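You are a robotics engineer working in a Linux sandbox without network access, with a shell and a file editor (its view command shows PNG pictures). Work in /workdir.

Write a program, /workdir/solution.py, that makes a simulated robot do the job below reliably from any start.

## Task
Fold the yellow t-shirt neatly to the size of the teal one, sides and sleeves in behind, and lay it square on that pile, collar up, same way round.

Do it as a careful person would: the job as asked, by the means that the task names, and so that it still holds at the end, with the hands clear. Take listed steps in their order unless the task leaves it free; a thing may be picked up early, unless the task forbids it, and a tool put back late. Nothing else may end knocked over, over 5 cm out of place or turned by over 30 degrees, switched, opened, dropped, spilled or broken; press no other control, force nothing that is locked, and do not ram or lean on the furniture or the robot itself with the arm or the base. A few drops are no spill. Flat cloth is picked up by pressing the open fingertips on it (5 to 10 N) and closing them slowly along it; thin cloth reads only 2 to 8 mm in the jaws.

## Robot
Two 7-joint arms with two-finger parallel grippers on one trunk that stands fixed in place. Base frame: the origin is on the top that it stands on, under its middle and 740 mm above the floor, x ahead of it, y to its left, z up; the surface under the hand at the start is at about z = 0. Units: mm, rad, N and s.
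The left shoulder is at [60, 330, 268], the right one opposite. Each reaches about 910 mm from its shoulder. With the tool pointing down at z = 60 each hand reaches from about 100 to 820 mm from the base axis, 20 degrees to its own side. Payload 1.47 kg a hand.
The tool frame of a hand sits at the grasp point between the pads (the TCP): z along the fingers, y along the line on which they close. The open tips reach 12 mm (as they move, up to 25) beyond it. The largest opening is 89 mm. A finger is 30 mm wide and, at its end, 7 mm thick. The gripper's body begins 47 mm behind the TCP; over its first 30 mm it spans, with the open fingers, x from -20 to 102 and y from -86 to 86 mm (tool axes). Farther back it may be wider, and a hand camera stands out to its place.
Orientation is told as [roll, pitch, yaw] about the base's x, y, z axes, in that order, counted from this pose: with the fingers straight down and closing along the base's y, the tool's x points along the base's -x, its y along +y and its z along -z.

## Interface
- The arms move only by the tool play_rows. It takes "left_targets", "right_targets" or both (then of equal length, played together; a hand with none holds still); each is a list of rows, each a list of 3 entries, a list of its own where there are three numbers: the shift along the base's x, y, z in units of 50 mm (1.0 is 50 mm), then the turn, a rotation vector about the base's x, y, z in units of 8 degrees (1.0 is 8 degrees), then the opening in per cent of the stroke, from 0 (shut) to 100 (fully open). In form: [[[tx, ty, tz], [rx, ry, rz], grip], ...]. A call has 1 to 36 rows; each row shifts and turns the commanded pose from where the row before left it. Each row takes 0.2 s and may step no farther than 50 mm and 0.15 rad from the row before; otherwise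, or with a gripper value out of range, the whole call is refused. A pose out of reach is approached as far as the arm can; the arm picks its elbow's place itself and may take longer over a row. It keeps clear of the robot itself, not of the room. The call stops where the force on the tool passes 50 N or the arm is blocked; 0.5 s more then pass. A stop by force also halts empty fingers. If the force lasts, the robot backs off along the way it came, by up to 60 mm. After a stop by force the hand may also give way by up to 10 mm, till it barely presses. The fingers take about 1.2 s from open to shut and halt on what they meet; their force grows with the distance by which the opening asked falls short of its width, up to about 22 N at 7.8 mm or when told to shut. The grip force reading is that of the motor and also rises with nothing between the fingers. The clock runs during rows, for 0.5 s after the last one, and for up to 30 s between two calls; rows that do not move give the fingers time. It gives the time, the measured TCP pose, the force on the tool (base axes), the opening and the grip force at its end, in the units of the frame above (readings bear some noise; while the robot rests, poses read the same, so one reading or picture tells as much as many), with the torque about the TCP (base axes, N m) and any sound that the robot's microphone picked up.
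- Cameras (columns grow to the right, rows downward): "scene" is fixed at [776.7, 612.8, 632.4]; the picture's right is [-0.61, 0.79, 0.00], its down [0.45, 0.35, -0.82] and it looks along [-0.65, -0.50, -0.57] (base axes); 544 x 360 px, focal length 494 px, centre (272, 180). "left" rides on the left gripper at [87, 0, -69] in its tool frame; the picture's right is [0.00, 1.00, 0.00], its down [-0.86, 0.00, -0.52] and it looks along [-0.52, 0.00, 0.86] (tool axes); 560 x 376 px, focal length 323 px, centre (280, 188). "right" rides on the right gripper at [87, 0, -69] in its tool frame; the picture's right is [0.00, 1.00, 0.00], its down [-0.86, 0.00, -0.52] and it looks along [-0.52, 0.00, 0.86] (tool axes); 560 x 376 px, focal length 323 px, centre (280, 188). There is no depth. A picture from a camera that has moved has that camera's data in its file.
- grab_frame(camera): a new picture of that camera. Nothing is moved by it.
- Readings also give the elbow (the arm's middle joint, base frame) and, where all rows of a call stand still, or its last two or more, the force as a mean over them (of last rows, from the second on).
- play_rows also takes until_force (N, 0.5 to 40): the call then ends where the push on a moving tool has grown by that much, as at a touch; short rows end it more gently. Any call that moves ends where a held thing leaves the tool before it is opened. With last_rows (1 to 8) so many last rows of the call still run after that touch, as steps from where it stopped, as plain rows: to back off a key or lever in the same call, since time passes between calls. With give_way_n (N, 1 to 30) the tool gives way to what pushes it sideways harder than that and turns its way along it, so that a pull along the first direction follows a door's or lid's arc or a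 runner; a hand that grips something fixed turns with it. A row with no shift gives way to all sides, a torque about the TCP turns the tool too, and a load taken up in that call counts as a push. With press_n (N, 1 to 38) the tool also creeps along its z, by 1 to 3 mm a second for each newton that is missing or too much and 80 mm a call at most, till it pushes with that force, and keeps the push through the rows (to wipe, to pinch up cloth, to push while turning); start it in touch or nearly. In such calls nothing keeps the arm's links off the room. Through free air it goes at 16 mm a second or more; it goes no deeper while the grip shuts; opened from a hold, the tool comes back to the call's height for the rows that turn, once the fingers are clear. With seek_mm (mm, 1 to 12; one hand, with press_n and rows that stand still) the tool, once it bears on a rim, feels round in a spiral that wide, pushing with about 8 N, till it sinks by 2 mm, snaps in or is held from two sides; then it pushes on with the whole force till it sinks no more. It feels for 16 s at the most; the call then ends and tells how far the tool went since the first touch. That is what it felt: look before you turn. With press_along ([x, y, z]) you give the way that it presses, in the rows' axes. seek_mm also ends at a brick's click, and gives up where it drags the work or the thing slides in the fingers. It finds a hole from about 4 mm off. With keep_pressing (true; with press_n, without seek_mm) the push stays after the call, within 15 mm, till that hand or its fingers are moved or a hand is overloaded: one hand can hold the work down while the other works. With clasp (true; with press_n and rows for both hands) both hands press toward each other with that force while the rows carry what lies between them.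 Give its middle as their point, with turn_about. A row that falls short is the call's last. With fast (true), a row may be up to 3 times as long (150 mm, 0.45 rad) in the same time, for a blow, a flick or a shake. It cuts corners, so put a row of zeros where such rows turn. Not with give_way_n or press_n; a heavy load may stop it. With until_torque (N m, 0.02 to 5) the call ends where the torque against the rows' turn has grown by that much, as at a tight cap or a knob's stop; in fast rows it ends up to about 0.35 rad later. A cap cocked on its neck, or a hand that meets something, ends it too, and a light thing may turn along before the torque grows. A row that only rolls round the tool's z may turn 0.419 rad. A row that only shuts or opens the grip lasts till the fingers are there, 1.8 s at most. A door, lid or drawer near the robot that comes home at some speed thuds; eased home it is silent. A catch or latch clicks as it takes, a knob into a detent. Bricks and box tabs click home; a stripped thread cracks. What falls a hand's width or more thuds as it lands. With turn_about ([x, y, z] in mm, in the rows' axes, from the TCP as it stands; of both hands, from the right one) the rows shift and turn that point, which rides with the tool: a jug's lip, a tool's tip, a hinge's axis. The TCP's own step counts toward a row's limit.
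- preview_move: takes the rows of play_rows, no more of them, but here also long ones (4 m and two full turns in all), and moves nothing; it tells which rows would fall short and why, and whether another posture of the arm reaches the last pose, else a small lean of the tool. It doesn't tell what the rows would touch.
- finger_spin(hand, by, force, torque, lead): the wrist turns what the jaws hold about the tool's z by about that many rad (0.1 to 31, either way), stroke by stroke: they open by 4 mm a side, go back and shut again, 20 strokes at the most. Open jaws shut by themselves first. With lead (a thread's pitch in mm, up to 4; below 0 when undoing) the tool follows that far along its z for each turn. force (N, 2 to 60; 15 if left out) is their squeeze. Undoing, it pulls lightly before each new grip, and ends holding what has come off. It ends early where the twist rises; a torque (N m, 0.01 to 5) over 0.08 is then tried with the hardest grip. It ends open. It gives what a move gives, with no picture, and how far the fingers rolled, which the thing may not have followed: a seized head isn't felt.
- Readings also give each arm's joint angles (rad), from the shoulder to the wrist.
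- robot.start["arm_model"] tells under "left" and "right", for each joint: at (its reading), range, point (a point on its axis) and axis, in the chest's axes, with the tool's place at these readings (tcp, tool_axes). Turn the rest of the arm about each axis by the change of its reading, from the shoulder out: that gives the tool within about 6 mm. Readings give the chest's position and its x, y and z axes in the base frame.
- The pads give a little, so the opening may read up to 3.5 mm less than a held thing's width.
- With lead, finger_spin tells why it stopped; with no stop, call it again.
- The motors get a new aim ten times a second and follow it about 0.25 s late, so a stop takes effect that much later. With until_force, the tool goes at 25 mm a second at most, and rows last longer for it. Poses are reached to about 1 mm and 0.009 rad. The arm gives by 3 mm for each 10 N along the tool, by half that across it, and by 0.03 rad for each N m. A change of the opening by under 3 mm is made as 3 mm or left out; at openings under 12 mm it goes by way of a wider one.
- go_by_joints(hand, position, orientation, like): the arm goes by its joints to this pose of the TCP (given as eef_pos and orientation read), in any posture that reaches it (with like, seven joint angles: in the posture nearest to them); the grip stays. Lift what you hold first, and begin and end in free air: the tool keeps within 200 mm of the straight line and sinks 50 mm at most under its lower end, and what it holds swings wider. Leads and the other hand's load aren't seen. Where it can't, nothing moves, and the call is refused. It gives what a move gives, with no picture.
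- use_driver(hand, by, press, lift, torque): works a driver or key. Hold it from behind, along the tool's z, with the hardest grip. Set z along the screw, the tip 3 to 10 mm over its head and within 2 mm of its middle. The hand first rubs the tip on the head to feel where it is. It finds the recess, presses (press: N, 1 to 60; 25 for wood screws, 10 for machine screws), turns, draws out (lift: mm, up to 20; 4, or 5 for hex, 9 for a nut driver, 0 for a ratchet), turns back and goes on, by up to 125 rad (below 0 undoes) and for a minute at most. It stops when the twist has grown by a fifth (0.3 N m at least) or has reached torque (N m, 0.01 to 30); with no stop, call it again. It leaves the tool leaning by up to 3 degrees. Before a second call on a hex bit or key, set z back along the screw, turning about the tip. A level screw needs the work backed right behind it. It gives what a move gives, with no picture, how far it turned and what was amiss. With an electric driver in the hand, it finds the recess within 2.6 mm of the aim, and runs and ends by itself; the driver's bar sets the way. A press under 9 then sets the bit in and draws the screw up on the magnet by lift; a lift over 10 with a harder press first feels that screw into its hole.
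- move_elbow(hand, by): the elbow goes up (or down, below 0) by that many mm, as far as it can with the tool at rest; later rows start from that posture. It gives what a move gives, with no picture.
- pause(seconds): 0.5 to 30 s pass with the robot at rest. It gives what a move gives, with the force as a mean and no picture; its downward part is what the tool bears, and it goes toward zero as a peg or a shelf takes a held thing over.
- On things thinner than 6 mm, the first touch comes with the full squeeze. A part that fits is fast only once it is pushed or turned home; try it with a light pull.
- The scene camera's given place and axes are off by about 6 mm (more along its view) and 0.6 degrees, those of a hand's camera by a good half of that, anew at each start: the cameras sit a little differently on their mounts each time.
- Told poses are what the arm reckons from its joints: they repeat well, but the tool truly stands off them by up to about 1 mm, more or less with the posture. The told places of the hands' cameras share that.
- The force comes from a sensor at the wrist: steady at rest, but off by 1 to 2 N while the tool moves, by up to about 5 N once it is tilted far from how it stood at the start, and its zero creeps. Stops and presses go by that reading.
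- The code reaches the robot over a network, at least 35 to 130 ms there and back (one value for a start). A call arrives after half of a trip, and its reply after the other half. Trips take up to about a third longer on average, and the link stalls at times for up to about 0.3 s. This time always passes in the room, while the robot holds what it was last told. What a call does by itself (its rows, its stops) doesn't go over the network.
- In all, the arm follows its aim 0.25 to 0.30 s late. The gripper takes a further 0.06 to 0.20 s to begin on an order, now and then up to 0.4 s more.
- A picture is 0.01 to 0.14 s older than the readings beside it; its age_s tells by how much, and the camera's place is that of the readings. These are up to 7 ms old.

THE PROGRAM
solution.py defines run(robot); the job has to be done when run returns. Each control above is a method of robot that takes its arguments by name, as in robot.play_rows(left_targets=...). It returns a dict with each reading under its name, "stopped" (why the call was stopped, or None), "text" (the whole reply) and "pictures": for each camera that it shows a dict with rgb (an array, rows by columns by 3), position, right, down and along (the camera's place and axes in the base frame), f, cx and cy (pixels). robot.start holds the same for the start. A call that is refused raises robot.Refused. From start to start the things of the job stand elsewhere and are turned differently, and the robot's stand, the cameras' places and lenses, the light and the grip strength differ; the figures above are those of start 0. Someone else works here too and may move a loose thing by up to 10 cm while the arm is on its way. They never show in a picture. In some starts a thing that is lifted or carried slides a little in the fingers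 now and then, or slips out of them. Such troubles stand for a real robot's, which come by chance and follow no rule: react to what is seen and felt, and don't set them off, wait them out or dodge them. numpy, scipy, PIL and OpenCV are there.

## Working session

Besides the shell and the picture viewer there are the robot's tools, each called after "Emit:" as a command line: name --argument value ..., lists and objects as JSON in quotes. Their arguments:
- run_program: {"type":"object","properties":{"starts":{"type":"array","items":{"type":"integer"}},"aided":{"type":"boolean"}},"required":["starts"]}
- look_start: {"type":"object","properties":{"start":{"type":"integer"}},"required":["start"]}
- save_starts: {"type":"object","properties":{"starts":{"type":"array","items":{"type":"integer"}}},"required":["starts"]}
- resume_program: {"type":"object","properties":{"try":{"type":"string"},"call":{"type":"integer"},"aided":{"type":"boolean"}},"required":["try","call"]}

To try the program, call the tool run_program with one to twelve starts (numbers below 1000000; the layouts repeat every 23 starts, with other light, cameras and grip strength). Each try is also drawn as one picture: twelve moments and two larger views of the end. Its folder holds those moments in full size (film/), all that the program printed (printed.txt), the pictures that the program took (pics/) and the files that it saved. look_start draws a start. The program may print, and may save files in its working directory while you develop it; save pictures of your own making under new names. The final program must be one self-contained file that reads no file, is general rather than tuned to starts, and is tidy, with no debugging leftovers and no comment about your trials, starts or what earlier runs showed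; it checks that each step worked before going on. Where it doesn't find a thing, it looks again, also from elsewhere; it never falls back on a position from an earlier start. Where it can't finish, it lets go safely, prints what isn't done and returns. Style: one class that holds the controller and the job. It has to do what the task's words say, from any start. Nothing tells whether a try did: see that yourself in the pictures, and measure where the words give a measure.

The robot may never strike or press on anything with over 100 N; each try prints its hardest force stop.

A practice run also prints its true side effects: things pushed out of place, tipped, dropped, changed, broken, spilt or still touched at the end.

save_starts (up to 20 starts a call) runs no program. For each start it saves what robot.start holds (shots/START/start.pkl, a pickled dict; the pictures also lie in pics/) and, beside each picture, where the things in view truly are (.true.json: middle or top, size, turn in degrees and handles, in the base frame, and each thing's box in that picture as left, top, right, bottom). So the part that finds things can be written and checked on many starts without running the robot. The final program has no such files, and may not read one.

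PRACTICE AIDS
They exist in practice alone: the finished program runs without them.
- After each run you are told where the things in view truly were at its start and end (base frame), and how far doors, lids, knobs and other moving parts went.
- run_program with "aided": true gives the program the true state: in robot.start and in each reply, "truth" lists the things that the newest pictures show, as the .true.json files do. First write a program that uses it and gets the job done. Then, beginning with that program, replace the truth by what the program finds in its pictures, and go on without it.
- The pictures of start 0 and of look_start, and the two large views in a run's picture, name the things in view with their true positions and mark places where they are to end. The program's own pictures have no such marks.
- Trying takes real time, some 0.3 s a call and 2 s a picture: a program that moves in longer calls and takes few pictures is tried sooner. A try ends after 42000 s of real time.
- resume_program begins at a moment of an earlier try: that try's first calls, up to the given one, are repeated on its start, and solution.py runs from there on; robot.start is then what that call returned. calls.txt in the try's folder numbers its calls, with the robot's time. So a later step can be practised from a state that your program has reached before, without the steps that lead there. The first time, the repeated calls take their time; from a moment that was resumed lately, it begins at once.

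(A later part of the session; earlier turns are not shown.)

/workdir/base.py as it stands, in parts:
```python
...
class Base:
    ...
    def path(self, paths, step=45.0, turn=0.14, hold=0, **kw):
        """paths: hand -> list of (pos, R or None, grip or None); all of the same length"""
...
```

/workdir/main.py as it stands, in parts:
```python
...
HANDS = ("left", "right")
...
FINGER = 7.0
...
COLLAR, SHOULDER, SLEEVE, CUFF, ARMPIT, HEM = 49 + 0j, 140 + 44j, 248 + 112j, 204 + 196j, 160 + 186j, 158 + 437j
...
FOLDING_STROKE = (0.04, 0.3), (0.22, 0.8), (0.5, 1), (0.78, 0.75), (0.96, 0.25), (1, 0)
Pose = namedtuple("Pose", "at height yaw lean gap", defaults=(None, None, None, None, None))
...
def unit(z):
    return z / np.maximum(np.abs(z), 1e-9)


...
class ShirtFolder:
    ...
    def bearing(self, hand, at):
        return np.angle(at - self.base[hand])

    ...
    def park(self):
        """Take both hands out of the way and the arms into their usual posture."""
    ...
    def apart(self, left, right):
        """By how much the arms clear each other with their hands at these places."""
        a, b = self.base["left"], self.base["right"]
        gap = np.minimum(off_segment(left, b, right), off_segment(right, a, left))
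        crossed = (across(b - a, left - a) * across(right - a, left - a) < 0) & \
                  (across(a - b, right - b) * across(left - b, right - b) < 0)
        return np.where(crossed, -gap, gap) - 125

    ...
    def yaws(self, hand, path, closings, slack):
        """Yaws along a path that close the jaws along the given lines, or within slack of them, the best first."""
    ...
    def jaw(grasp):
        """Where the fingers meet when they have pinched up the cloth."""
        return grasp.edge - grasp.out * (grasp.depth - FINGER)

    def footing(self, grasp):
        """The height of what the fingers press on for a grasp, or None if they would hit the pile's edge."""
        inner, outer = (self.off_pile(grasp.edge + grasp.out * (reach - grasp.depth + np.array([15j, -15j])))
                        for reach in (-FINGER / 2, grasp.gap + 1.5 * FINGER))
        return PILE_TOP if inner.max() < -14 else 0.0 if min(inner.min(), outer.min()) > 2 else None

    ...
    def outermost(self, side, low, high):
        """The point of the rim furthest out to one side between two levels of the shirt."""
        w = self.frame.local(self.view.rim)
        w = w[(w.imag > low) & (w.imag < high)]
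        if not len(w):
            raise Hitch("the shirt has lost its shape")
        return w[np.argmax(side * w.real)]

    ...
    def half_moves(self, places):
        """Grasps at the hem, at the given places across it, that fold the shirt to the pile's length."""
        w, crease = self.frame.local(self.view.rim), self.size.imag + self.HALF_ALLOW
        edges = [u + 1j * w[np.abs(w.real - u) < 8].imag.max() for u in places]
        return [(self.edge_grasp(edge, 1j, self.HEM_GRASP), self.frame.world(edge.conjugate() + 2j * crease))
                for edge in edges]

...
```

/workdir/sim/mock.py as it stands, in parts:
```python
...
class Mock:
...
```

View /tmp/s.png

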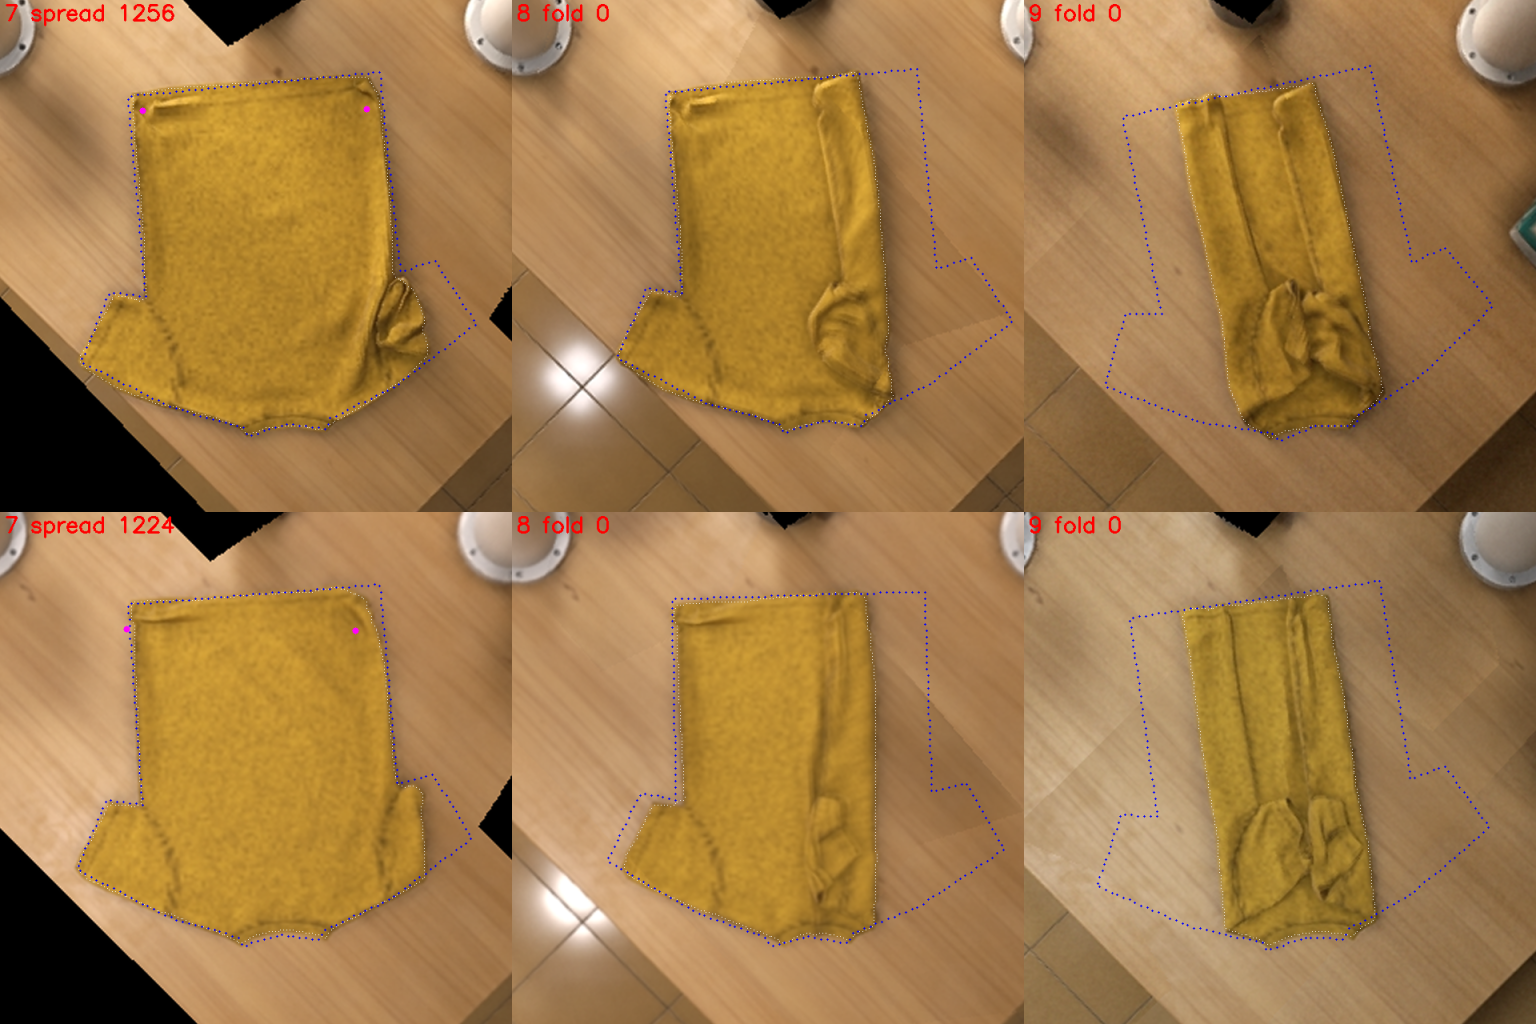

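```bash
cd /workdir && sed -n 1,400p sim/mock.py | cut -c1-330
```

```text
"""Dev-only stand-in for the robot: kinematics, crude contacts, single-layer cloth, simple pictures."""
import pickle, json, os, sys, time, numpy as np, cv2
from scipy.spatial.transform import Rotation as Rot
import cloth as CL
DOWN = np.diag([-1., 1, -1]); HANDS = ('left', 'right')
# table angle, front, left; heap; pile x, y, yaw
LAY = [(0,594,826,306,346,184,638,84),(0,542,466,243,-49,367,271,97),(0,726,1236,199,34,312,-186,-68),(0,726,1236,225,75,304,-201,-64),
 (0,922,430,464,-140,765,-205,2),(-45,534,670,268,-6,575,128,61),(0,490,980,196,563,232,785,108),(-45,438,662,217,-10,394,234,17),
 (-45,490,714,318,-33,569,172,24),(-45,546,670,307,-45,475,235,47),(-45,538,962,514,243,758,391,48),(0,586,980,298,454,393,777,86),
 (-45,488,616,210,34,384,165,49),(-45,538,966,498,171,775,325,28),(0,690,865,407,448,443,637,72),(-45,490,962,483,151,652,505,50),
 (-45,538,874,521,102,675,235,50),(-45,490,718,250,57,493,236,48),(0,742,474,494,-40,511,227,103),(0,738,482,467,-49,349,222,83),
 (0,738,470,456,-63,392,281,68),(-45,542,670,310,-70,458,259,56),(0,494,518,221,-8,277,266,90)]
def tipz(w): return np.interp(w, [0, 22, 44, 62, 89], [24.1, 24.7, 23.3, 20, 12])
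def cross(a, b): return np.array([a[1]*b[2]-a[2]*b[1], a[2]*b[0]-a[0]*b[2], a[0]*b[1]-a[1]*b[0]])
def rv(w): return cv2.Rodrigues(np.asarray(w, float))[0]
def lg(R): return cv2.Rodrigues(R)[0].ravel()
class Arm:
    def __init__(s, m):
        s.q0 = np.array(m['at']); s.lim = np.array(m['range']); s.lim[3, 1] = 3.3; s.pt = np.array(m['point']) + [0, 0, 268]; s.ax = np.array(m['axis'])
        s.tcp = np.array(m['tcp']) + [0, 0, 268]; s.R0 = rv(lg(np.array(m['tool_axes']).T @ DOWN)) @ DOWN
    def fk(s, q):
        R, t, P, A = np.eye(3), np.zeros(3), [], []
        for k in range(7):
            P.append(R @ s.pt[k] + t); A.append(R @ s.ax[k]); r = rv(s.ax[k] * (q[k] - s.q0[k]))
            t = t + R @ (s.pt[k] - r @ s.pt[k]); R = R @ r
        return R @ s.tcp + t, R @ s.R0, np.array(P), np.array(A)
    def ik(s, q, p, R):
        for it in range(25):
            x, Rx, P, A = s.fk(q); e = np.r_[(p - x) / 300, lg(R @ Rx.T)]
            if it and np.linalg.norm(e) < 1e-3: break
            J = np.vstack([np.cross(A, x - P).T / 300, A.T]); Ji = J.T @ np.linalg.inv(J @ J.T + 1e-3 * np.eye(6))
            z = np.zeros(7); z[2] = -q[2] * .3 if it < 3 else 0
            d = Ji @ e + z - Ji @ (J @ z); q = np.clip(q + d / max(1, abs(d).max() / .25), s.lim[:, 0], s.lim[:, 1])
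        return q, np.linalg.norm(e[:3]) * 300, np.linalg.norm(e[3:])
    def balls(s, q, w):
        x, R, P, A = s.fk(q); out = []
        for a, b, r, n in ((P[0] * [1, 1, 0], P[0], 58, 5), (P[0], P[3], 55, 6), (P[3], P[5], 48, 8), (P[5], P[6], 48, 3), (P[6], x - R[:, 2] * 95, 46, 4)):
            out += [(*p, r) for p in np.linspace(a, b, n)]
        out += [(*(x + R @ o), r) for o, r in (((87, 0, -69), 24), ((0, w / 2 + 18, -45), 22), ((0, -w / 2 - 18, -45), 22), ((0, w / 2, 0), 14), ((0, -w / 2, 0), 14))]
        return np.array(out)
MAST = np.array([(0, 0, 20, 48), (20, 0, 75, 36)] + [(0 - .12 * (z - 100), 0, z, 22) for z in range(110, 700, 35)], float)
def gap(a, b): return (np.linalg.norm(a[:, None, :3] - b[None, :, :3], axis=2) - a[:, None, 3] - b[None, :, 3]).min()
BOXV = np.array([(x, y, z) for x in (-1, 1) for y in (-1, 1) for z in (-1, 1)], float)
BOXT = np.array([(0,1,3),(0,3,2),(4,6,7),(4,7,5),(0,4,5),(0,5,1),(2,3,7),(2,7,6),(0,2,6),(0,6,4),(1,5,7),(1,7,3)])
WOOD = cv2.GaussianBlur(np.random.default_rng(0).normal(0, .22, (1000, 2000)).astype(np.float32), (0, 0), 40, sigmaY=1.5) * 2
class Mock:
    class Refused(Exception): pass
    def __init__(s, start, out, slips=0.0, flat=None, c=None):
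        s.rng = np.random.default_rng(start); s.out = out; s.slips = slips; lay = LAY[start % 23]
        st = pickle.load(open(f'/workdir/shots/{start % 23}/start.pkl', 'rb')); s.model = st['arm_model']
        s.arm = {h: Arm(s.model[h]) for h in HANDS}; s.q = {h: np.array(st[h + '_joint angles']) for h in HANDS}
        s.p, s.R = {}, {}
        for h in HANDS: s.p[h], s.R[h] = s.arm[h].fk(s.q[h])[:2]
        s.aim = {h: (s.p[h].copy(), s.R[h].copy()) for h in HANDS}
        s.w = {h: 89. for h in HANDS}; s.g = {h: 100. for h in HANDS}; s.held = {h: None for h in HANDS}; s.stuck = {h: None for h in HANDS}
        s.force = {h: np.zeros(3) for h in HANDS}; s.floor = {h: None for h in HANDS}
        s.scene = {k: v for k, v in st['pictures']['scene'].items() if k != 'rgb'}
        a = np.radians(lay[0]); s.tu, s.tv = np.array([np.cos(a), np.sin(a)]), np.array([-np.sin(a), np.cos(a)])
        s.th = (825, 410) if start % 23 == 4 else (410, 825); s.tc = s.tu * (lay[1] - s.th[0]) + s.tv * (lay[2] - s.th[1])
        s.pile = np.array(lay[5:7], float); s.pyaw = np.radians(lay[7]); s.pu = np.array([np.cos(s.pyaw), np.sin(s.pyaw)]); s.pv = np.array([s.pu[1], -s.pu[0]])
        s.c = c = CL.Cloth(c=c or s.rng.uniform(17, 23))
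        c.O = np.array([[*s.tc, *s.tu, *s.th, -20, 20, 3, .45], [*s.pile, *s.pu, 94, 114, 11, 31, 9, .7], [0, 0, 1, 0, 45, 45, 0, 265, 44, .3],
                        [60, 330, 1, 0, 58, 58, 0, 265, 57, .3], [60, -330, 1, 0, 58, 58, 0, 265, 57, .3], [0, 0, 1, 0, 4000, 4000, -790, 50, 3, .5]], float)
        s.touch = {}; s.gyr = s.rng.uniform(110, 150); s.puck = None; s.home = (s.pile.copy(), s.pyaw); s.t = 0.; s.awake = 1.; s.active = 0.; s.calls = 0; s.film = []; s.warn = []; s.previews = 0
        s.err = {k: (rv(s.rng.normal(0, .005, 3)), s.rng.normal(0, 2.5, 3), s.rng.uniform(.85, 1.1) * s.rng.uniform(.95, 1.05, 3)) for k in (*HANDS, 'scene')}
        if flat is None: s.heap(np.array(lay[3:5], float))
        else:
            x, y, a, face = flat; a = np.radians(a); v = np.array([np.cos(a), np.sin(a)]); u = np.array([v[1], -v[0]]) * face
            c.X[:, :2] = [x, y] + np.outer(c.uv[:, 0], u) + np.outer(c.uv[:, 1] - 218, v); c.X[:, 2] = 2.1
        s.start = s.reply(None); s.start['arm_model'] = s.model
    def heap(s, at):
        c = s.c; f = f'/tmp/heap{s.rng.integers(40)}.npy'; turn = s.rng.uniform(0, 6.28)
        if not os.path.exists(f):
            r = np.random.default_rng(int(f[9:-4])); O = c.O; c.O = np.array([[0, 0, 1, 0, 3000, 3000, -50, 50, 3, .5]], float)
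            c.X[:, :2] = c.uv; c.X[:, 2] = 2
            for rep in range(2):
                k = r.integers(c.n); c.W[k] = 0; x0 = c.X[k].copy(); d = r.normal(0, 30, 2)
                for j in range(260): c.G[k] = x0 + [*(d * np.sin(j / 14)), np.interp(j, [0, 110, 140, 260], [0, 540, 540, 70]), 0]; c.step()
                c.W[k] = 1
                for j in range(40): c.step()
            np.save(f, c.X); c.O = O
        X = np.load(f); X[:, :2] -= (X[:, :2].min(0) + X[:, :2].max(0)) / 2
        for k in range(300):
            Y = X.copy(); Y[:, :3] = X[:, :3] @ rv([0, 0, turn + k]).T; Y[:, :2] += at + s.rng.normal(0, k / 2, 2); P = Y[:, :2]
            on = (abs((P - s.pile) @ s.pu) < 97) & (abs((P - s.pile) @ s.pv) < 117)
            if not on.any() and min(np.linalg.norm(P - o, axis=1).min() for o in ((0, 0), (60, 330), (60, -330))) > 66: break
        c.X[:] = Y; c.U[:] = 0
        for j in range(25): c.step()
    def surface(s, p):
        d = p[:2] - s.pile
        if abs(d @ s.pu) < 97 and abs(d @ s.pv) < 117: return 42.
        d = p[:2] - s.tc
        return 0. if abs(d @ s.tu) < s.th[0] and abs(d @ s.tv) < s.th[1] else -740.
    def tips(s, h):
        w = s.w[h] / 2 + 3.5
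        return [s.p[h] + s.R[h] @ [0, k * w, tipz(s.w[h])] for k in (-1, 1)]
    def under(s, h, tip):
        y = s.R[h][:2, 1] / (np.linalg.norm(s.R[h][:2, 1]) + 1e-9); d = s.c.X[:, :2] - tip[:2]
        return np.nonzero((abs(d @ y) < 6.5) & (abs(d @ [-y[1], y[0]]) < 17) & (s.c.X[:, 2] < tip[2] + 45) & (s.c.X[:, 2] > tip[2] - 45))[0]
    def depth(s, h):
        T = s.tips(h); lean = 15 * abs(s.R[h][2, 0])
        if min(t[2] for t in T) > 85: return [-50, -50]
        return [s.surface(t) * (not (t[2] < 22 and lean > 2)) + (len(s.under(h, t)) / 3.5 * 1.5 if s.held[h] is None else 3) - t[2] + lean for t in T]
    def tick(s, kw):
        c = s.c; s.t += .02; c.W[:] = 1; c.A[:, :3] = (0, 0, -9810); stop = None
        for h in HANDS:
            p, R = s.aim[h]; s.p[h] = s.p[h] + (p - s.p[h]) * .22; s.R[h] = rv(lg(R @ s.R[h].T) * .22) @ s.R[h]
            want = s.g[h] * .89; w0 = s.w[h]; s.w[h] += np.clip(want - w0, -1.48, 1.48)
            D = s.depth(h); dep = max(D); s.force[h] = np.array([0, 0, max(dep, 0) * 3.3])
            if kw.get('press_n') and h in kw['hands']:
                dz = np.clip((dep * 3.3 - kw['press_n']) * .04, -.35, .6); s.aim[h][0][2] += dz; s.p[h][2] += dz
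            if s.force[h][2] > 50: stop = f'the force on the {h} tool passed 50 N'
            L = (c.X[:, :3] - s.p[h]) @ s.R[h]; tz = tipz(s.w[h])
            if s.held[h] is not None:
                ids, loc, hw = s.held[h]; s.w[h] = max(s.w[h], hw)
                if s.w[h] > hw + 5: s.held[h] = None
                elif s.slips and s.p[h][2] > 80 and s.rng.random() < s.slips * .02:
                    s.held[h] = None; s.w[h] = 0; stop = f'the held thing left the {h} tool'; s.warn.append(f'{s.t:.0f} slip')
                else: c.W[ids] = 0; c.G[ids, :3] = s.p[h] + loc @ s.R[h].T + [0, 0, max(dep, 0)]; s.awake = 1.
                continue
            T = s.tips(h)
            if dep > .3 and want > 80 and kw.get('press_n') and all(s.surface(t) > 40 for t in T):
                if s.puck is not None:
                    p0, R0 = s.puck; a = lg(s.R[h] @ R0.T)[2] * .95; M = np.array([[np.cos(a), -np.sin(a)], [np.sin(a), np.cos(a)]]); p1 = p0[:2] + (s.p[h][:2] - p0[:2]) * .97
                    on = c.X[:, 2].mean() > 35 and np.linalg.norm(c.X[:, :2].mean(0) - s.pile) < 100
                    if on: c.X[:, :2] = (c.X[:, :2] - p0[:2]) @ M.T + p1
                    s.pile = M @ (s.pile - p0[:2]) + p1; s.pyaw += a; s.pu = M @ s.pu; s.pv = M @ s.pv; c.O[1, :4] = [*s.pile, *s.pu]
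                    d = c.X[:, :2] - s.pile
                    if not on and ((abs(d @ s.pu) < 92) & (abs(d @ s.pv) < 112)).any() and 'bump' not in s.warn: s.warn.append('bump'); s.awake = 1.
                    if s.surface(s.pile + 400 * 0) > 0 and not (abs((s.pile - s.tc) @ s.tu) < s.th[0] - 50 and abs((s.pile - s.tc) @ s.tv) < s.th[1] - 50) and 'edge' not in s.warn: s.warn.append('edge')
                s.puck = (s.p[h].copy(), s.R[h].copy()); continue
            if h in kw.get('hands', []): s.puck = None
            if want > 80 and min(t[2] for t in T) < 22 and s.shove(h, T): continue
            if dep > .3:
                if s.stuck[h] is None:
                    s.stuck[h] = [(i, c.X[i, :3] - t * [1, 1, 0]) for t in T for i in [s.under(h, t)]]
                for (i, off), t, d in zip(s.stuck[h], T, D):
                    if d > -3 and len(i):
                        z0 = s.surface(t) + 2; off[:, 2] -= np.minimum((off[:, 2] - z0).clip(0) * .05, 1) * (off[:, 2].max() - z0 > len(i) / 3.5 * 4)
                        c.W[i] = 0; c.G[i, :3] = t * [1, 1, 0] + off; s.awake = 1.
            else: s.stuck[h] = None
            if s.w[h] < w0 or (want < 2 and s.w[h] > 0):
                jaw = (abs(L[:, 0]) < 17) & (abs(L[:, 1]) < w0 / 2 + 2) & (L[:, 2] > -30) & (L[:, 2] < tz + 10) & (c.W > 0)
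                if s.w[h] < 6 and dep > 0: jaw |= (c.W == 0) & (np.linalg.norm(L - [0, 0, tz], axis=1) < 20)
                if jaw.any():
                    s.awake = 1.; c.A[jaw, 2] = 90000 if dep > -2 else -9810; lim = max(s.w[h] / 2, 2)
                    c.X[jaw, :3] += np.outer(L[jaw, 1].clip(-lim, lim) - L[jaw, 1], s.R[h][:, 1])
                    hw = 5 + min(jaw.sum(), 40) * .35
                    if s.w[h] < hw:
                        ids = np.nonzero(jaw | ((c.W == 0) & (np.linalg.norm(L - [0, 0, tz], axis=1) < 24)))[0]
                        s.held[h] = (ids, (c.X[ids, :3] - s.p[h] - [0, 0, max(dep, 0)]) @ s.R[h], hw); s.stuck[h] = None; s.w[h] = hw
        if all(s.held[h] is not None for h in HANDS):
            a, b = s.held['left'][0], s.held['right'][0]
            over = (np.linalg.norm(c.X[a][:, None] - c.X[b], axis=2) - np.linalg.norm(c.uv[a][:, None] - c.uv[b], axis=2)).max()
            d = s.p['left'] - s.p['right']; d /= np.linalg.norm(d); F = max(over + 8, 0) * .35
            s.force['left'] -= d * F; s.force['right'] += d * F
            if over > 45: s.held['left'] = None; s.w['left'] = 0; stop = 'the held thing left the left tool'; s.warn.append(f'{s.t:.0f} torn out')
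        if s.awake > 0:
            c.step(); s.active += .02; s.awake = .6 if abs(c.U).max() > 60 and s.awake < .6 else s.awake - .02
            if s.awake <= 0: c.U[:] = 0
        if s.awake > 0 and round(s.t / .02) % 40 == 0 and s.out: s.snap()
        return stop
    def shove(s, h, T):
        c = s.c; hit = False; old = (s.pile.copy(), s.pyaw); on = c.X[:, 2].mean() > 35 and np.linalg.norm(c.X[:, :2].mean(0) - s.pile) < 100
        for it in range(14):
            F = M = 0
            for g in HANDS:
                for n, t in enumerate(s.tips(g)):
                    z = complex(*(t[:2] - s.pile)) / np.exp(1j * s.pyaw); o = 11.5 - 12 * abs(s.R[g][2, 0]); a, b = 94 + o - abs(z.real), 114 + o - abs(z.imag)
                    if min(a, b) <= 0 or t[2] > 22: s.touch.pop((g, n), None); continue
                    nrm = np.sign(z.real) if a < b else 1j * np.sign(z.imag); N = min(a, b); z0 = s.touch.setdefault((g, n), z); hit = True
                    ft = np.clip(((z - z0) / -nrm).imag, -.7 * N, .7 * N); s.touch[g, n] = z + 1j * ft * nrm
                    f = complex(N, ft) * -nrm; F += f; M += (np.conj(z) * f).imag
            size = np.hypot(abs(F), M / s.gyr)
            if size < 1: break
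            k = .3 * (size - 1) / size; v = F * k * np.exp(1j * s.pyaw); s.pile = s.pile + [v.real, v.imag]; s.pyaw += k * M / s.gyr ** 2
        if hit:
            a = s.pyaw - old[1]; M = np.array([[np.cos(a), -np.sin(a)], [np.sin(a), np.cos(a)]]); s.pu = M @ s.pu; s.pv = M @ s.pv; c.O[1, :4] = [*s.pile, *s.pu]
            if on: c.X[:, :2] = (c.X[:, :2] - old[0]) @ M.T + s.pile
            if not (abs((s.pile - s.tc) @ s.tu) < s.th[0] - 50 and abs((s.pile - s.tc) @ s.tv) < s.th[1] - 50) and 'edge' not in s.warn: s.warn.append('edge')
        return hit
    def check(s, rows, kw, long=False):
        json.dumps([rows, kw]); n = {len(v) for v in rows.values()}
        if len(n) != 1 or not 1 <= min(n) <= 36: raise s.Refused('rows')
        k = 3 if kw.get('fast') else 1
        for h, v in rows.items():
            for d, w, g in v:
                if not 0 <= g <= 100 or not np.isfinite(d + w).all(): raise s.Refused('grip')
                if not long and (np.linalg.norm(d) > k + 1e-9 or np.linalg.norm(w) * 8 > k * 8.59): raise s.Refused('row too long')
        if long and max(sum(np.linalg.norm(r[0]) for r in v) for v in rows.values()) > 80: raise s.Refused('over 4 m')
        return min(n)
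    def trouble(s, q, miss, least=12):
        for h in HANDS:
            if h in miss and (miss[h][0] > 3 or miss[h][1] > .03): return f'{h}: stretched or joint at its end {np.round(q[h], 2).tolist()} short by {miss[h][0]:.0f} mm'
        B = {h: s.arm[h].balls(q[h], s.w[h]) for h in HANDS}
        if gap(B['left'], B['right']) < 12:
            a, b = B['left'], B['right']; D = np.linalg.norm(a[:, None, :3] - b[None, :, :3], axis=2) - a[:, None, 3] - b[None, :, 3]; i, j = np.unravel_index(D.argmin(), D.shape)
            return f'the arm would meet the other arm {i} {j} {np.round(a[i]).tolist()} {np.round(b[j]).tolist()} tips {np.round(a[-1, :3]).tolist()} {np.round(b[-1, :3]).tolist()}'
        for h in HANDS:
            if gap(B[h][5:], MAST) < least: return f"{h}: the arm would meet the robot's body"
            if gap(B[h][-10:], B[h][:5]) < 12: return f"{h}: the arm would meet its own base"
    def preview_move(s, left_targets=None, right_targets=None):
        rows = {h: v for h, v in zip(HANDS, (left_targets, right_targets)) if v is not None}; n = s.check(rows, {}, True); s.previews += 1
        q = dict(s.q); aim = {h: (s.p[h], s.R[h]) for h in HANDS}; s.t += .1
        for k in range(n):
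            m = int(max(max(np.linalg.norm(v[k][0]) / 1.5, np.linalg.norm(v[k][1]) / 3) for v in rows.values())) + 1
            for j in range(m):
                miss = {}
                for h, v in rows.items():
                    aim[h] = (aim[h][0] + np.array(v[k][0]) * 50 / m, rv(np.radians(v[k][1]) * 8 / m) @ aim[h][1]); q[h], *miss[h] = s.arm[h].ik(q[h], *aim[h])
                t = s.trouble(q, miss)
                if t: return dict(text=f'would fall short: row {k + 1} ({t})', stopped=None)
        return dict(text='every row is in reach', stopped=None)
    def play_rows(s, left_targets=None, right_targets=None, **kw):
        rows = {h: v for h, v in zip(HANDS, (left_targets, right_targets)) if v is not None}; n = s.check(rows, kw); kw['hands'] = list(rows); stop = None
        f0 = {h: s.force[h].copy() for h in HANDS}
        for k in range(n):
            q, miss, goal = dict(s.q), {}, {}
            for h, v in rows.items():
                goal[h] = (np.array(v[k][0]) * 50., np.radians(v[k][1]) * 8)
                q[h], *miss[h] = s.arm[h].ik(q[h], s.aim[h][0] + goal[h][0], rv(goal[h][1]) @ s.aim[h][1])
            t = s.trouble(q, miss, -3)
            if t: s.warn.append(f'{s.t:.0f} {t} {np.round(s.p["left"])} {np.round(s.p["right"])}'); stop = 'blocked: ' + t; break
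            s.q = q; m = 10; far = max(np.linalg.norm(g[0]) for g in goal.values())
            if kw.get('until_force'): m = max(10, int(far / .5))
            if far == 0 and not any(g[1].any() for g in goal.values()):
                m = max(10, int(max(abs(v[k][2] - s.g[h]) * .89 for h, v in rows.items()) / 1.48))
            for h, v in rows.items(): s.g[h] = v[k][2]
            for j in range(m):
                for h in rows: s.aim[h] = (s.aim[h][0] + goal[h][0] / m, rv(goal[h][1] / m) @ s.aim[h][1])
                stop = s.tick(kw)
                if kw.get('until_force') and not stop:
                    for h in rows:
                        if goal[h][0].any() and np.linalg.norm(s.force[h] - f0[h]) > kw['until_force']:
                            stop = f'stopped in row {k + 1} ({h} hand): the force on the tool changed by as much as asked'
                if stop: break
            if stop:
                if '50 N' in stop: s.warn.append(f'{s.t:.0f} {stop}')
                for h in rows: s.aim[h] = (s.p[h] + [0, 0, 15 * ('50 N' in stop)], s.R[h])
                break
        for j in range(25): s.tick(kw)
        return s.reply(stop)
    def go_by_joints(s, hand, position, orientation, like):
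        R = Rot.from_euler('xyz', orientation).as_matrix() @ DOWN; s.q[hand] = np.array(like); s.p[hand], s.R[hand] = np.array(position), R; s.aim[hand] = (np.array(position), R)
        s.warn.append('joints'); return s.pause(.5)
    def move_elbow(s, hand, by): return s.pause(.5)
    def pause(s, seconds):
        for j in range(int(seconds / .02)): s.tick({})
        return s.reply(None)
    def reply(s, stop):
        s.calls += 1; r = dict(stopped=stop, text=stop or '', time=round(s.t, 1), pictures={})
        for h in HANDS:
            r[h + '_eef_pos'] = np.round(s.p[h], 1).tolist(); r[h + '_orientation'] = np.round(Rot.from_matrix(s.R[h] @ DOWN).as_euler('xyz'), 3).tolist()
            r[h + '_contact_force'] = np.round(s.force[h], 1).tolist(); r[h + '_gripper_width'] = round(float(s.w[h] * (.7 if s.held[h] else 1)), 1)
            r[h + '_grasp_force'] = 20. if s.g[h] < 3 else 0.; r[h + '_joint angles'] = np.round(s.q[h], 3).tolist()
        return r
    def render(s, cam, size, skip=None):
        w, hh = size; u, v = np.meshgrid(np.arange(w) + .5, np.arange(hh) + .5)
        d = (cam['along'] + ((u - cam['cx']) / cam['f'])[..., None] * cam['right'] + ((v - cam['cy']) / cam['f'])[..., None] * cam['down']).astype(np.float32)
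        dz = np.minimum(d[..., 2], -1e-3); Z = -cam['position'][2] / dz; P = cam['position'][:2] + d[..., :2] * Z[..., None] - s.tc
        a, b = P @ s.tu, P @ s.tv; on = (abs(a) < s.th[0]) & (abs(b) < s.th[1])
        im = np.where(on[..., None], np.float32([205, 158, 100]) * (1 + WOOD[(a + 500).astype(int) % 1000, (b + 1000).astype(int) % 2000])[..., None], np.float32([140, 105, 58])); Z = np.where(on, Z, 1e8)
        V, T, C = [], [], []
        def box(c, R, half, col): T.append(BOXT + 8 * len(V)); V.append(c + (BOXV * half) @ R.T); C.extend([np.array(col) * k for k in np.repeat([.8, .85, .7, .75, .9, 1], 2)])
        def rod(a, b, r, col):
            z = (b - a) / np.linalg.norm(b - a); x = cross(z, np.array([.01, 1, .02])); x /= np.linalg.norm(x)
            for q in np.linspace(a, b, 7)[1::2]: box(q, np.c_[x, cross(z, x), z], (r, r, np.linalg.norm(b - a) / 6), col)
        Rp = np.array([[*s.pu, 0], [*s.pv, 0], [0, 0, 1]]).T
        box(np.r_[s.pile + s.pv * 8, 10], Rp, (94, 108, 10), (200, 195, 180)); box(np.r_[s.pile + s.pv * 10, 31], Rp, (89, 97, 10.9), (35, 115, 100)); box(np.r_[s.pile - s.pv * 93, 31], Rp, (52, 14, 10.9), (35, 115, 100))
        rod(np.array([0, 0, 0.]), np.array([0, 0, 90.]), 42, (60, 60, 65)); rod(np.array([10, 0, 90.]), np.array([-50, 0, 700.]), 16, (70, 70, 85))
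        for h in HANDS:
            x, R, Pj, A = s.arm[h].fk(s.q[h]); x, R = s.p[h], s.R[h]
            for a_, b_, r in ((Pj[0] * [1, 1, 0], Pj[0], 48), (Pj[0], Pj[3], 42), (Pj[3], Pj[5], 36), (Pj[5], Pj[6], 36)) + (() if h == skip else ((Pj[6], x - R[:, 2] * 60, 38),)): skip == 'arms' or rod(a_, b_, r, (225, 215, 195))
            for k in (-1, 1) * int(skip != 'arms' or x[2] < s.c.X[:, 2].max() + 120): box(x + R @ [0, k * (s.w[h] / 2 + 4), tipz(s.w[h]) - 32], R, (15, 4, 32), (25, 23, 22))
            if h != skip != 'arms': box(x + R @ [87, 0, -75], R, (14, 18, 14), (25, 23, 22))
        Zb, ID, _ = CL.draw(cam, np.vstack(V), np.vstack(T), size); m = Zb < Z; im[m] = np.array(C)[ID[m]]; Z = np.minimum(Z, Zb)
        m &= (ID == 22) | (ID == 23); Q = cam['position'][:2] + d[m][:, :2] * Zb[m][:, None] - s.pile
        im[m] = CL.TEX[2, (Q @ s.pv + 114).astype(int).clip(0, 449), (Q @ s.pu + 260).astype(int).clip(0, 519)]
        Zc, m, col = CL.shade(s.c, cam, size); k = Zc[m] < Z[m]; m[m] = k; im[m] = col[k]
        return im
    def grab_frame(s, camera):
        s.t += .1
        if camera == 'scene': cam = dict(s.scene); size = (544, 360)
        else:
            R = s.R[camera]; size = (560, 376)
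            cam = dict(position=s.p[camera] + R @ [87, 0, -69], right=R[:, 1].copy(), down=R @ [-.857, 0, -.515], along=R @ [-.515, 0, .857], f=323., cx=280., cy=188.)
        E, t, gain = s.err[camera]; true = dict(cam, position=cam['position'] + t, **{k: E @ cam[k] for k in ('right', 'down', 'along')})
        im = cv2.GaussianBlur(s.render(true, size, camera), (0, 0), .7) * gain + s.rng.normal(0, 2, (size[1], size[0], 3))
        cam['rgb'] = im.clip(0, 255).astype(np.uint8); r = s.reply(None); r['pictures'] = {camera: cam}
        cv2.imwrite(f'pic{s.t:05.0f}{camera[0]}.jpg', cam['rgb'][..., ::-1])
        return r
    def snap(s):
        al = np.array([-.62, 0, -.785]); m = s.c.X[:, :3].mean(0) * [.5, .7, 0] + [170, 0, 90]
        cam = dict(position=m - al * 1300, along=al, right=np.array([0, 1., 0]), down=cross(al, np.array([0, 1., 0])), f=390., cx=130., cy=100.)
        im = s.render(cam, (260, 200)).clip(0, 255).astype(np.uint8); cv2.putText(im, f'{s.t:.0f}', (2, 12), 0, .45, (255, 255, 255), 1); s.film.append(im)
    def verdict(s):
        c = s.c; d = c.X[:, :2] - s.pile; u, v = d @ s.pu, d @ s.pv; k = c.at(0, 10); sun = c.at(0, 140)
        near = np.linalg.norm(c.X[:, :2] - c.X[sun, :2], axis=1) < 10
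        cam = dict(position=np.r_[s.pile, 5000.], right=np.r_[s.pu, 0], down=np.r_[s.pv, 0], along=np.array([0, 0, -1.]), f=4950., cx=200, cy=200)
        Z, m, col = CL.shade(c, cam, (400, 400)); red = int(((col[:, 0] > 2 * col[:, 1])).sum())
        e = np.array([u.min() + 94, u.max() - 94, v.min() + 114, v.max() - 114])
        ok = abs(e).max() < 25 and abs(e[1] - e[0]) < 25 and abs(e[3] - e[2]) < 25 and red > 1200 and abs(u[k]) < 25 and v[k] < -75 and m.sum() > .82 * np.ptp(u) * np.ptp(v)
        off = [round(np.linalg.norm(s.pile - s.home[0])), round(np.degrees(np.angle(np.exp(1j * (s.pyaw - s.home[1])))))]
        return bool(ok and off[0] < 50 and abs(off[1]) < 30), dict(off=off, edges=e.round().tolist(), neck=[round(u[k]), round(v[k] + 114)], top=round(c.X[:, 2].max()), red=red, fill=round(float(m.sum() / np.ptp(u) / np.ptp(v)), 2))
def run(start, src='/workdir/dev.py', film=True, env={}, **kw):
    out = f'/tmp/mock/start{start}'; os.makedirs(out, exist_ok=True); os.chdir(out); os.system('rm -f *.png *.txt *.npz *.jpg')
    t0 = time.time(); m = Mock(start, out if film else None, **kw); g = dict(__name__='solution')
    import contextlib, traceback
    with open('printed.txt', 'w') as f, contextlib.redirect_stdout(f):
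        try:
            exec(compile(open(src).read(), src, 'exec'), g); g.update(env); g['run'](m)
        except BaseException: traceback.print_exc(file=f); m.warn.append('CRASH ' + traceback.format_exc()[-400:])
    m.snap(); F = m.film
    for i in range(0, len(F), 49):
        G = F[i:i + 49]; G += [F[0] * 0] * (-len(G) % 7)
        cv2.imwrite(f'film{i // 49}.png', np.vstack([np.hstack(G[j:j + 7]) for j in range(0, len(G), 7)])[..., ::-1])
    ok, v = m.verdict(); last = open('printed.txt').read().strip().split('\n')[-1][:90]
    return f'{start} L{start % 23} {"OK  " if ok else "FAIL"} t={m.t:.0f} act={m.active:.0f} prev={m.previews} wall={time.time() - t0:.0f} {v} | {last} | {m.warn[:3]}'
def _one(a): return run(a[0], **a[1])
if __name__ == '__main__':
    from multiprocessing import Pool
    cv2.setNumThreads(1); kw = eval('dict(' + (sys.argv[2] if len(sys.argv) > 2 else '') + ')')
    with Pool(2) as p:
        for line in p.imap_unordered(_one, [(s, kw) for s in eval(sys.argv[1])]): print(line, flush=True)
```

```bash
cd /workdir && cat > off.py <<'E'
"""Offline: a ShirtFolder on the mock robot with a saved view."""
import sys, numpy as np, re, os
sys.path.insert(0,'/workdir/sim')
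import mock
def load(run,start,n,src='/workdir/main.py'):
    g=dict(__name__='m'); exec(compile(open(src).read(),src,'exec'),g)
    os.makedirs('/tmp/off',exist_ok=True); os.chdir('/tmp/off')
    m=mock.Mock(start,None,flat=(3000,3000,0,1)); m.c.step=lambda:None; m.awake=0
    j=g['ShirtFolder'](m)
    d=f'/workdir/runs/{run}_start{start}'
    z=np.load(f'{d}/view{n:02d}.npz'); o,t,size=z['pile']
    j.pile=g['Frame'](o,t); j.size=size; j.edges=[(a,b.real) for a,b in z['edges']]
    L=open(d+'/log.txt').read()
    p=re.search(r'pile \(?(\S+?)\)? yaw (\S+)',L); j.home=g['Frame'](complex(p[1]),-np.exp(1j*np.radians(float(p[2]))))
    j.view=g['View'](z['seen'],z['cloth'],z['ink'],z['ink']&False,z['rim']); j.spot=z['rim'].mean()
    f=re.search(rf'NOTE {n} .* at \(?(\S+?)\)? (\S+)\n',L)
    if f: j.frame=g['Frame'](complex(f[1]),np.exp(1j*np.radians(float(f[2])))/1j)
    j.park()
    return j,g
E
cat > /tmp/t1.py <<'E'
import sys; sys.path.insert(0,'/workdir')
from off import *
for s,n in ((334,9),(327,9),(332,8),(332,10)):
    j,g=load('017',s,n); globals().update({k:v for k,v in g.items() if k[0]!='_'})
    sides = np.array([j.outermost(side, HEM.imag - 45, HEM.imag - 25).real for side in (1, -1)])
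    print(s,n,'sides',sides.round())
    for inset in (20,14,26):
        moves=j.half_moves(sides - np.array([inset, -inset]))
        print(inset,[(np.round(m[0].edge),np.round(m[1])) for m in moves])
        for hands in (HANDS,HANDS[::-1]):
            grasps,paths={}, {}
            for hand,(grasp,goal) in sorted(zip(hands,moves)):
                start=j.jaw(grasp); end=goal-unit(goal-start)*(grasp.depth-FINGER); grasps[hand]=grasp
                paths[hand]=[Pose(start+(end-start)*sh,20+.3*abs(end-start)*r) for sh,r in FOLDING_STROKE]
            ap=min(j.apart(a.at,b.at) for a,b in zip(*paths.values()))
            if ap<-100: continue
            print('  ',hands,'apart',round(ap), 'foot',[j.footing(x) for x in grasps.values()])
            for h,(edge,out,depth,gap) in grasps.items():
                at = edge + out * (gap / 2 + FINGER / 2 - depth); P=[Pose(at)]+paths[h]
                b=np.array([j.bearing(h,p.at) for p in P]); Y=j.yaws(h,P,[out]*7,.25)
                print('     ',h,'r',round(abs(at-j.base[h])),[np.round(y-b,2)[[0,-1]].tolist() for y in Y], np.round(np.angle(1j*out)+np.pi*np.arange(-2,3)-b[0],2))
E
python3 /tmp/t1.py
```

```text
334 9 sides [ 89. -89.]
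20 [(np.complex128(128+66j), np.complex128(514+148j)), (np.complex128(147-71j), np.complex128(553+16j))]
   ('left', 'right') apart 12 foot [0.0, 0.0]
      left r 273 [[-0.05, -0.96]] [-6.33 -3.19 -0.05  3.1   6.24]
      right r 274 [[0.53, 1.16], [-2.61, -1.98]] [-8.89 -5.75 -2.61  0.53  3.68]
14 [(np.complex128(128+72j), np.complex128(512+153j)), (np.complex128(148-77j), np.complex128(554+10j))]
   ('left', 'right') apart 24 foot [0.0, 0.0]
      left r 267 [[-0.05, -0.97]] [-6.33 -3.19 -0.05  3.09  6.23]
      right r 268 [[0.55, 1.17], [-2.6, -1.97]] [-8.88 -5.74 -2.6   0.55  3.69]
26 [(np.complex128(129+60j), np.complex128(516+142j)), (np.complex128(146-65j), np.complex128(552+21j))]
   ('left', 'right') apart 0 foot [0.0, 0.0]
      left r 279 [[-0.04, -0.95]] [-6.33 -3.18 -0.04  3.1   6.24]
      right r 279 [[0.52, 1.15], [-2.62, -1.99]] [-8.9  -5.76 -2.62  0.52  3.66]
327 9 sides [ 87. -94.]
20 [(np.complex128(133+80j), np.complex128(530+136j)), (np.complex128(149-60j), np.complex128(553-4j))]
   ('left', 'right') apart 17 foot [0.0, 0.0]
      left r 260 [[-0.15, -1.02], [3.0, 2.12]] [-6.43 -3.29 -0.15  3.    6.14]
      right r 284 [[0.46, 1.11], [-2.68, -2.03]] [-8.96 -5.82 -2.68  0.46  3.6 ]
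14 [(np.complex128(132+86j), np.complex128(529+142j)), (np.complex128(150-66j), np.complex128(554-10j))]
   ('left', 'right') apart 29 foot [0.0, 0.0]
      left r 254 [[-0.15, -1.03], [2.99, 2.11]] [-6.43 -3.29 -0.15  2.99  6.13]
      right r 279 [[0.47, 1.12], [-2.67, -2.02]] [-8.95 -5.81 -2.67  0.47  3.61]
26 [(np.complex128(134+74j), np.complex128(531+130j)), (np.complex128(149-54j), np.complex128(552+2j))]
   ('left', 'right') apart 5 foot [0.0, 0.0]
      left r 266 [[-0.14, -1.01], [3.0, 2.13]] [-6.43 -3.29 -0.14  3.    6.14]
      right r 290 [[0.45, 1.1], [-2.69, -2.04]] [-8.97 -5.83 -2.69  0.45  3.6 ]
332 8 sides [ 90. -83.]
20 [(np.complex128(657+88j), np.complex128(337-154j)), (np.complex128(579+196j), np.complex128(254-49j))]
   ('right', 'left') apart 8 foot [0.0, 0.0]
      left r 536 [[-0.67, 0.13]] [-3.81 -0.67  2.47  5.61  8.75]
      right r 728 [[-1.54, -1.5], [1.61, 1.65]] [-4.68 -1.54  1.61  4.75  7.89]
14 [(np.complex128(661+83j), np.complex128(340-159j)), (np.complex128(574+200j), np.complex128(252-43j))]
   ('right', 'left') apart 20 foot [0.0, 0.0]
      left r 530 [[-0.68, 0.13]] [-3.82 -0.68  2.47  5.61  8.75]
      right r 728 [[-1.53, -1.48], [1.61, 1.66]] [-4.67 -1.53  1.61  4.76  7.9 ]
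26 [(np.complex128(653+92j), np.complex128(333-149j)), (np.complex128(583+191j), np.complex128(257-54j))]
   ('right', 'left') apart -4 foot [0.0, 0.0]
      left r 541 [[-0.67, 0.13]] [-3.81 -0.67  2.48  5.62  8.76]
      right r 728 [[-1.54, -1.51], [1.6, 1.63]] [-4.69 -1.54  1.6   4.74  7.88]
332 10 sides [ 90. -84.]
20 [(np.complex128(654+88j), np.complex128(333-154j)), (np.complex128(575+197j), np.complex128(250-48j))]
   ('right', 'left') apart 9 foot [0.0, 0.0]
      left r 532 [[-0.67, 0.14]] [-3.81 -0.67  2.47  5.61  8.75]
      right r 726 [[-1.54, -1.5], [1.6, 1.64]] [-4.68 -1.54  1.6   4.75  7.89]
14 [(np.complex128(658+83j), np.complex128(337-159j)), (np.complex128(570+200j), np.complex128(249-42j))]
   ('right', 'left') apart 21 foot [0.0, 0.0]
      left r 526 [[-0.67, 0.14]] [-3.82 -0.67  2.47  5.61  8.75]
      right r 726 [[-1.53, -1.48], [1.61, 1.66]] [-4.67 -1.53  1.61  4.75  7.9 ]
26 [(np.complex128(650+92j), np.complex128(330-149j)), (np.complex128(579+192j), np.complex128(254-53j))]
   ('right', 'left') apart -3 foot [0.0, 0.0]
      left r 537 [[-0.66, 0.14]] [-3.81 -0.66  2.48  5.62  8.76]
      right r 725 [[-1.55, -1.52], [1.6, 1.62]] [-4.69 -1.55  1.6   4.74  7.88]
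```

```bash
cd /workdir && awk '/NOTE 9 fold/,/NOTE 13/' runs/017_start330/log.txt | cut -c1-250 | grep -v -E "joints |/fly|/park|let_go" | head -70; grep -E "legs|pile \(" runs/017_start330/log.txt | head -8
```

```text
NOTE 9 fold had=[1.0, -1.0, 0.0] folds=[1.0, -1.0, 0.0] misfit=14.39 box=[181.94, 219.89] at (296-94j) 47
  legs (344+535j)/39 -> (260+200j)/-60 cost 23 via left (260+200j)/-60 0.4s
  legs (344+535j)/39 -> (400+300j)/-100 cost 29 via left (377+337j)/39 0.4s
  legs (344+535j)/39 -> (300+240j)/-80 cost 24 via left (300+240j)/-80 0.4s
  legs (344+535j)/39 -> (340+280j)/-90 cost 28 via left (341+300j)/39 0.3s
  legs (344+535j)/39 -> (240+140j)/-50 cost 29 via left (338+494j)/5 0.4s
  legs (344+535j)/39 -> (340+280j)/-90 cost 28 via left (341+300j)/39 0.3s
  #220 [6818|379.6] move_pile/slide/drag_pile n=7 L[344, 534, 114] F[0, 0, 0] w88.9/0 R[259, -567, 324] F[0, -1, 0] w88.9/0
  #221 [6822|380.9] move_pile/slide/drag_pile n=3 L[344, 534, 58] F[0, 0, 0] w88.9/0
  #222 [6829|382.3] place_pile/move_pile/slide/drag_pile/press n=4 L[344, 535, 48] F[-6, -2, 17] w89.2/1
  #223 [6853|385.2] move_pile/slide/drag_pile n=11 L[345, 300, 47] F[2, 6, 18] w89.9/3
  #224 [6860|386.2] move_pile/slide/drag_pile n=2 L[341, 299, 116] F[0, 0, 0] w88.9/0
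  pile (347+303j) yaw 39 size (185+225j) true None white None found True
  legs (347+303j)/39 -> (340+280j)/-90 cost 18 via left (340+280j)/-90 0.4s
  #232 [6900|396.7] move_pile/slide/drag_pile n=10 L[347, 303, 113] F[0, 0, 0] w88.9/0 R[259, -567, 324] F[0, -1, 0] w88.9/0
  #233 [6904|398.2] k/place_pile/move_pile/slide/drag_pile/raise_elbow n=0 
  #234 [6908|399.4] move_pile/slide/drag_pile n=3 L[347, 303, 58] F[0, 0, 0] w88.9/0
  #235 [6915|400.9] place_pile/move_pile/slide/drag_pile/press n=4 L[349, 303, 48] F[-4, 0, 16] w89.2/2
  #236 [6950|405.7] move_pile/slide/drag_pile n=21 L[344, 280, 47] F[0, 1, 18] w89.6/2
  #237 [6957|406.8] move_pile/slide/drag_pile n=2 L[338, 281, 115] F[0, 0, 0] w88.9/0
  pile (343+290j) yaw -89 size (185+225j) true None white None found True
  stackplan None hang/length [176. 218.] truth None
  legs (343+290j)/-89 -> (400+300j)/-100 cost 10 via left (400+300j)/-100 0.4s
  legs (343+290j)/-89 -> (340+280j)/-90 cost 8 via left (340+280j)/-90 0.4s
  legs (343+290j)/-89 -> (240+140j)/-50 cost 15 via left (240+140j)/-50 0.4s
  legs (343+290j)/-89 -> (300+240j)/-80 cost 10 via left (300+240j)/-80 0.4s
  legs (343+290j)/-89 -> (340+280j)/-90 cost 8 via left (340+280j)/-90 0.4s
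  stackplan None hang/length [176. 218.] truth None
NOTE 10 hitch the pile cannot be reached 
  pile (343+291j) yaw -89 size (185+225j) true None white None found True
NOTE 11 fold had=[1.0, -1.0, 0.0] folds=[1.0, -1.0, 0.0] misfit=14.05 box=[183.1, 221.3] at (296-94j) 47
  stackplan None hang/length [177. 219.] truth None
  legs (343+291j)/-89 -> (400+300j)/-100 cost 10 via left (400+300j)/-100 0.3s
  legs (343+291j)/-89 -> (340+280j)/-90 cost 8 via left (340+280j)/-90 0.3s
  legs (343+291j)/-89 -> (260+200j)/-60 cost 12 via left (260+200j)/-60 0.3s
  legs (343+291j)/-89 -> (240+140j)/-50 cost 15 via left (240+140j)/-50 0.3s
  legs (343+291j)/-89 -> (340+280j)/-90 cost 8 via left (340+280j)/-90 0.4s
  stackplan None hang/length [177. 219.] truth None
NOTE 12 hitch the pile cannot be reached 
  pile (343+291j) yaw -89 size (185+225j) true None white None found True
NOTE 13 fold had=[1.0, -1.0, 0.0] folds=[1.0, -1.0, 0.0] misfit=14.0 box=[182.84, 220.75] at (296-94j) 47
  pile (572+174j) yaw 26 size (185+225j) true None white None found True
  legs (572+174j)/26 -> (340+520j)/70 cost 20 via left (340+520j)/70 0.3s
  legs (572+174j)/26 -> (340+540j)/40 cost 18 via left (340+540j)/40 0.3s
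  legs (572+174j)/26 -> (320+540j)/-40 cost 22 via left (320+540j)/-40 0.3s
  legs (572+174j)/26 -> (320+540j)/130 cost 31 via left (566+182j)/129 0.3s
  legs (572+174j)/26 -> (340+540j)/40 cost 18 via left (340+540j)/40 0.3s
  pile (343+535j) yaw 39 size (185+225j) true None white None found True
  pile (344+535j) yaw 40 size (185+225j) true None white None found True
```

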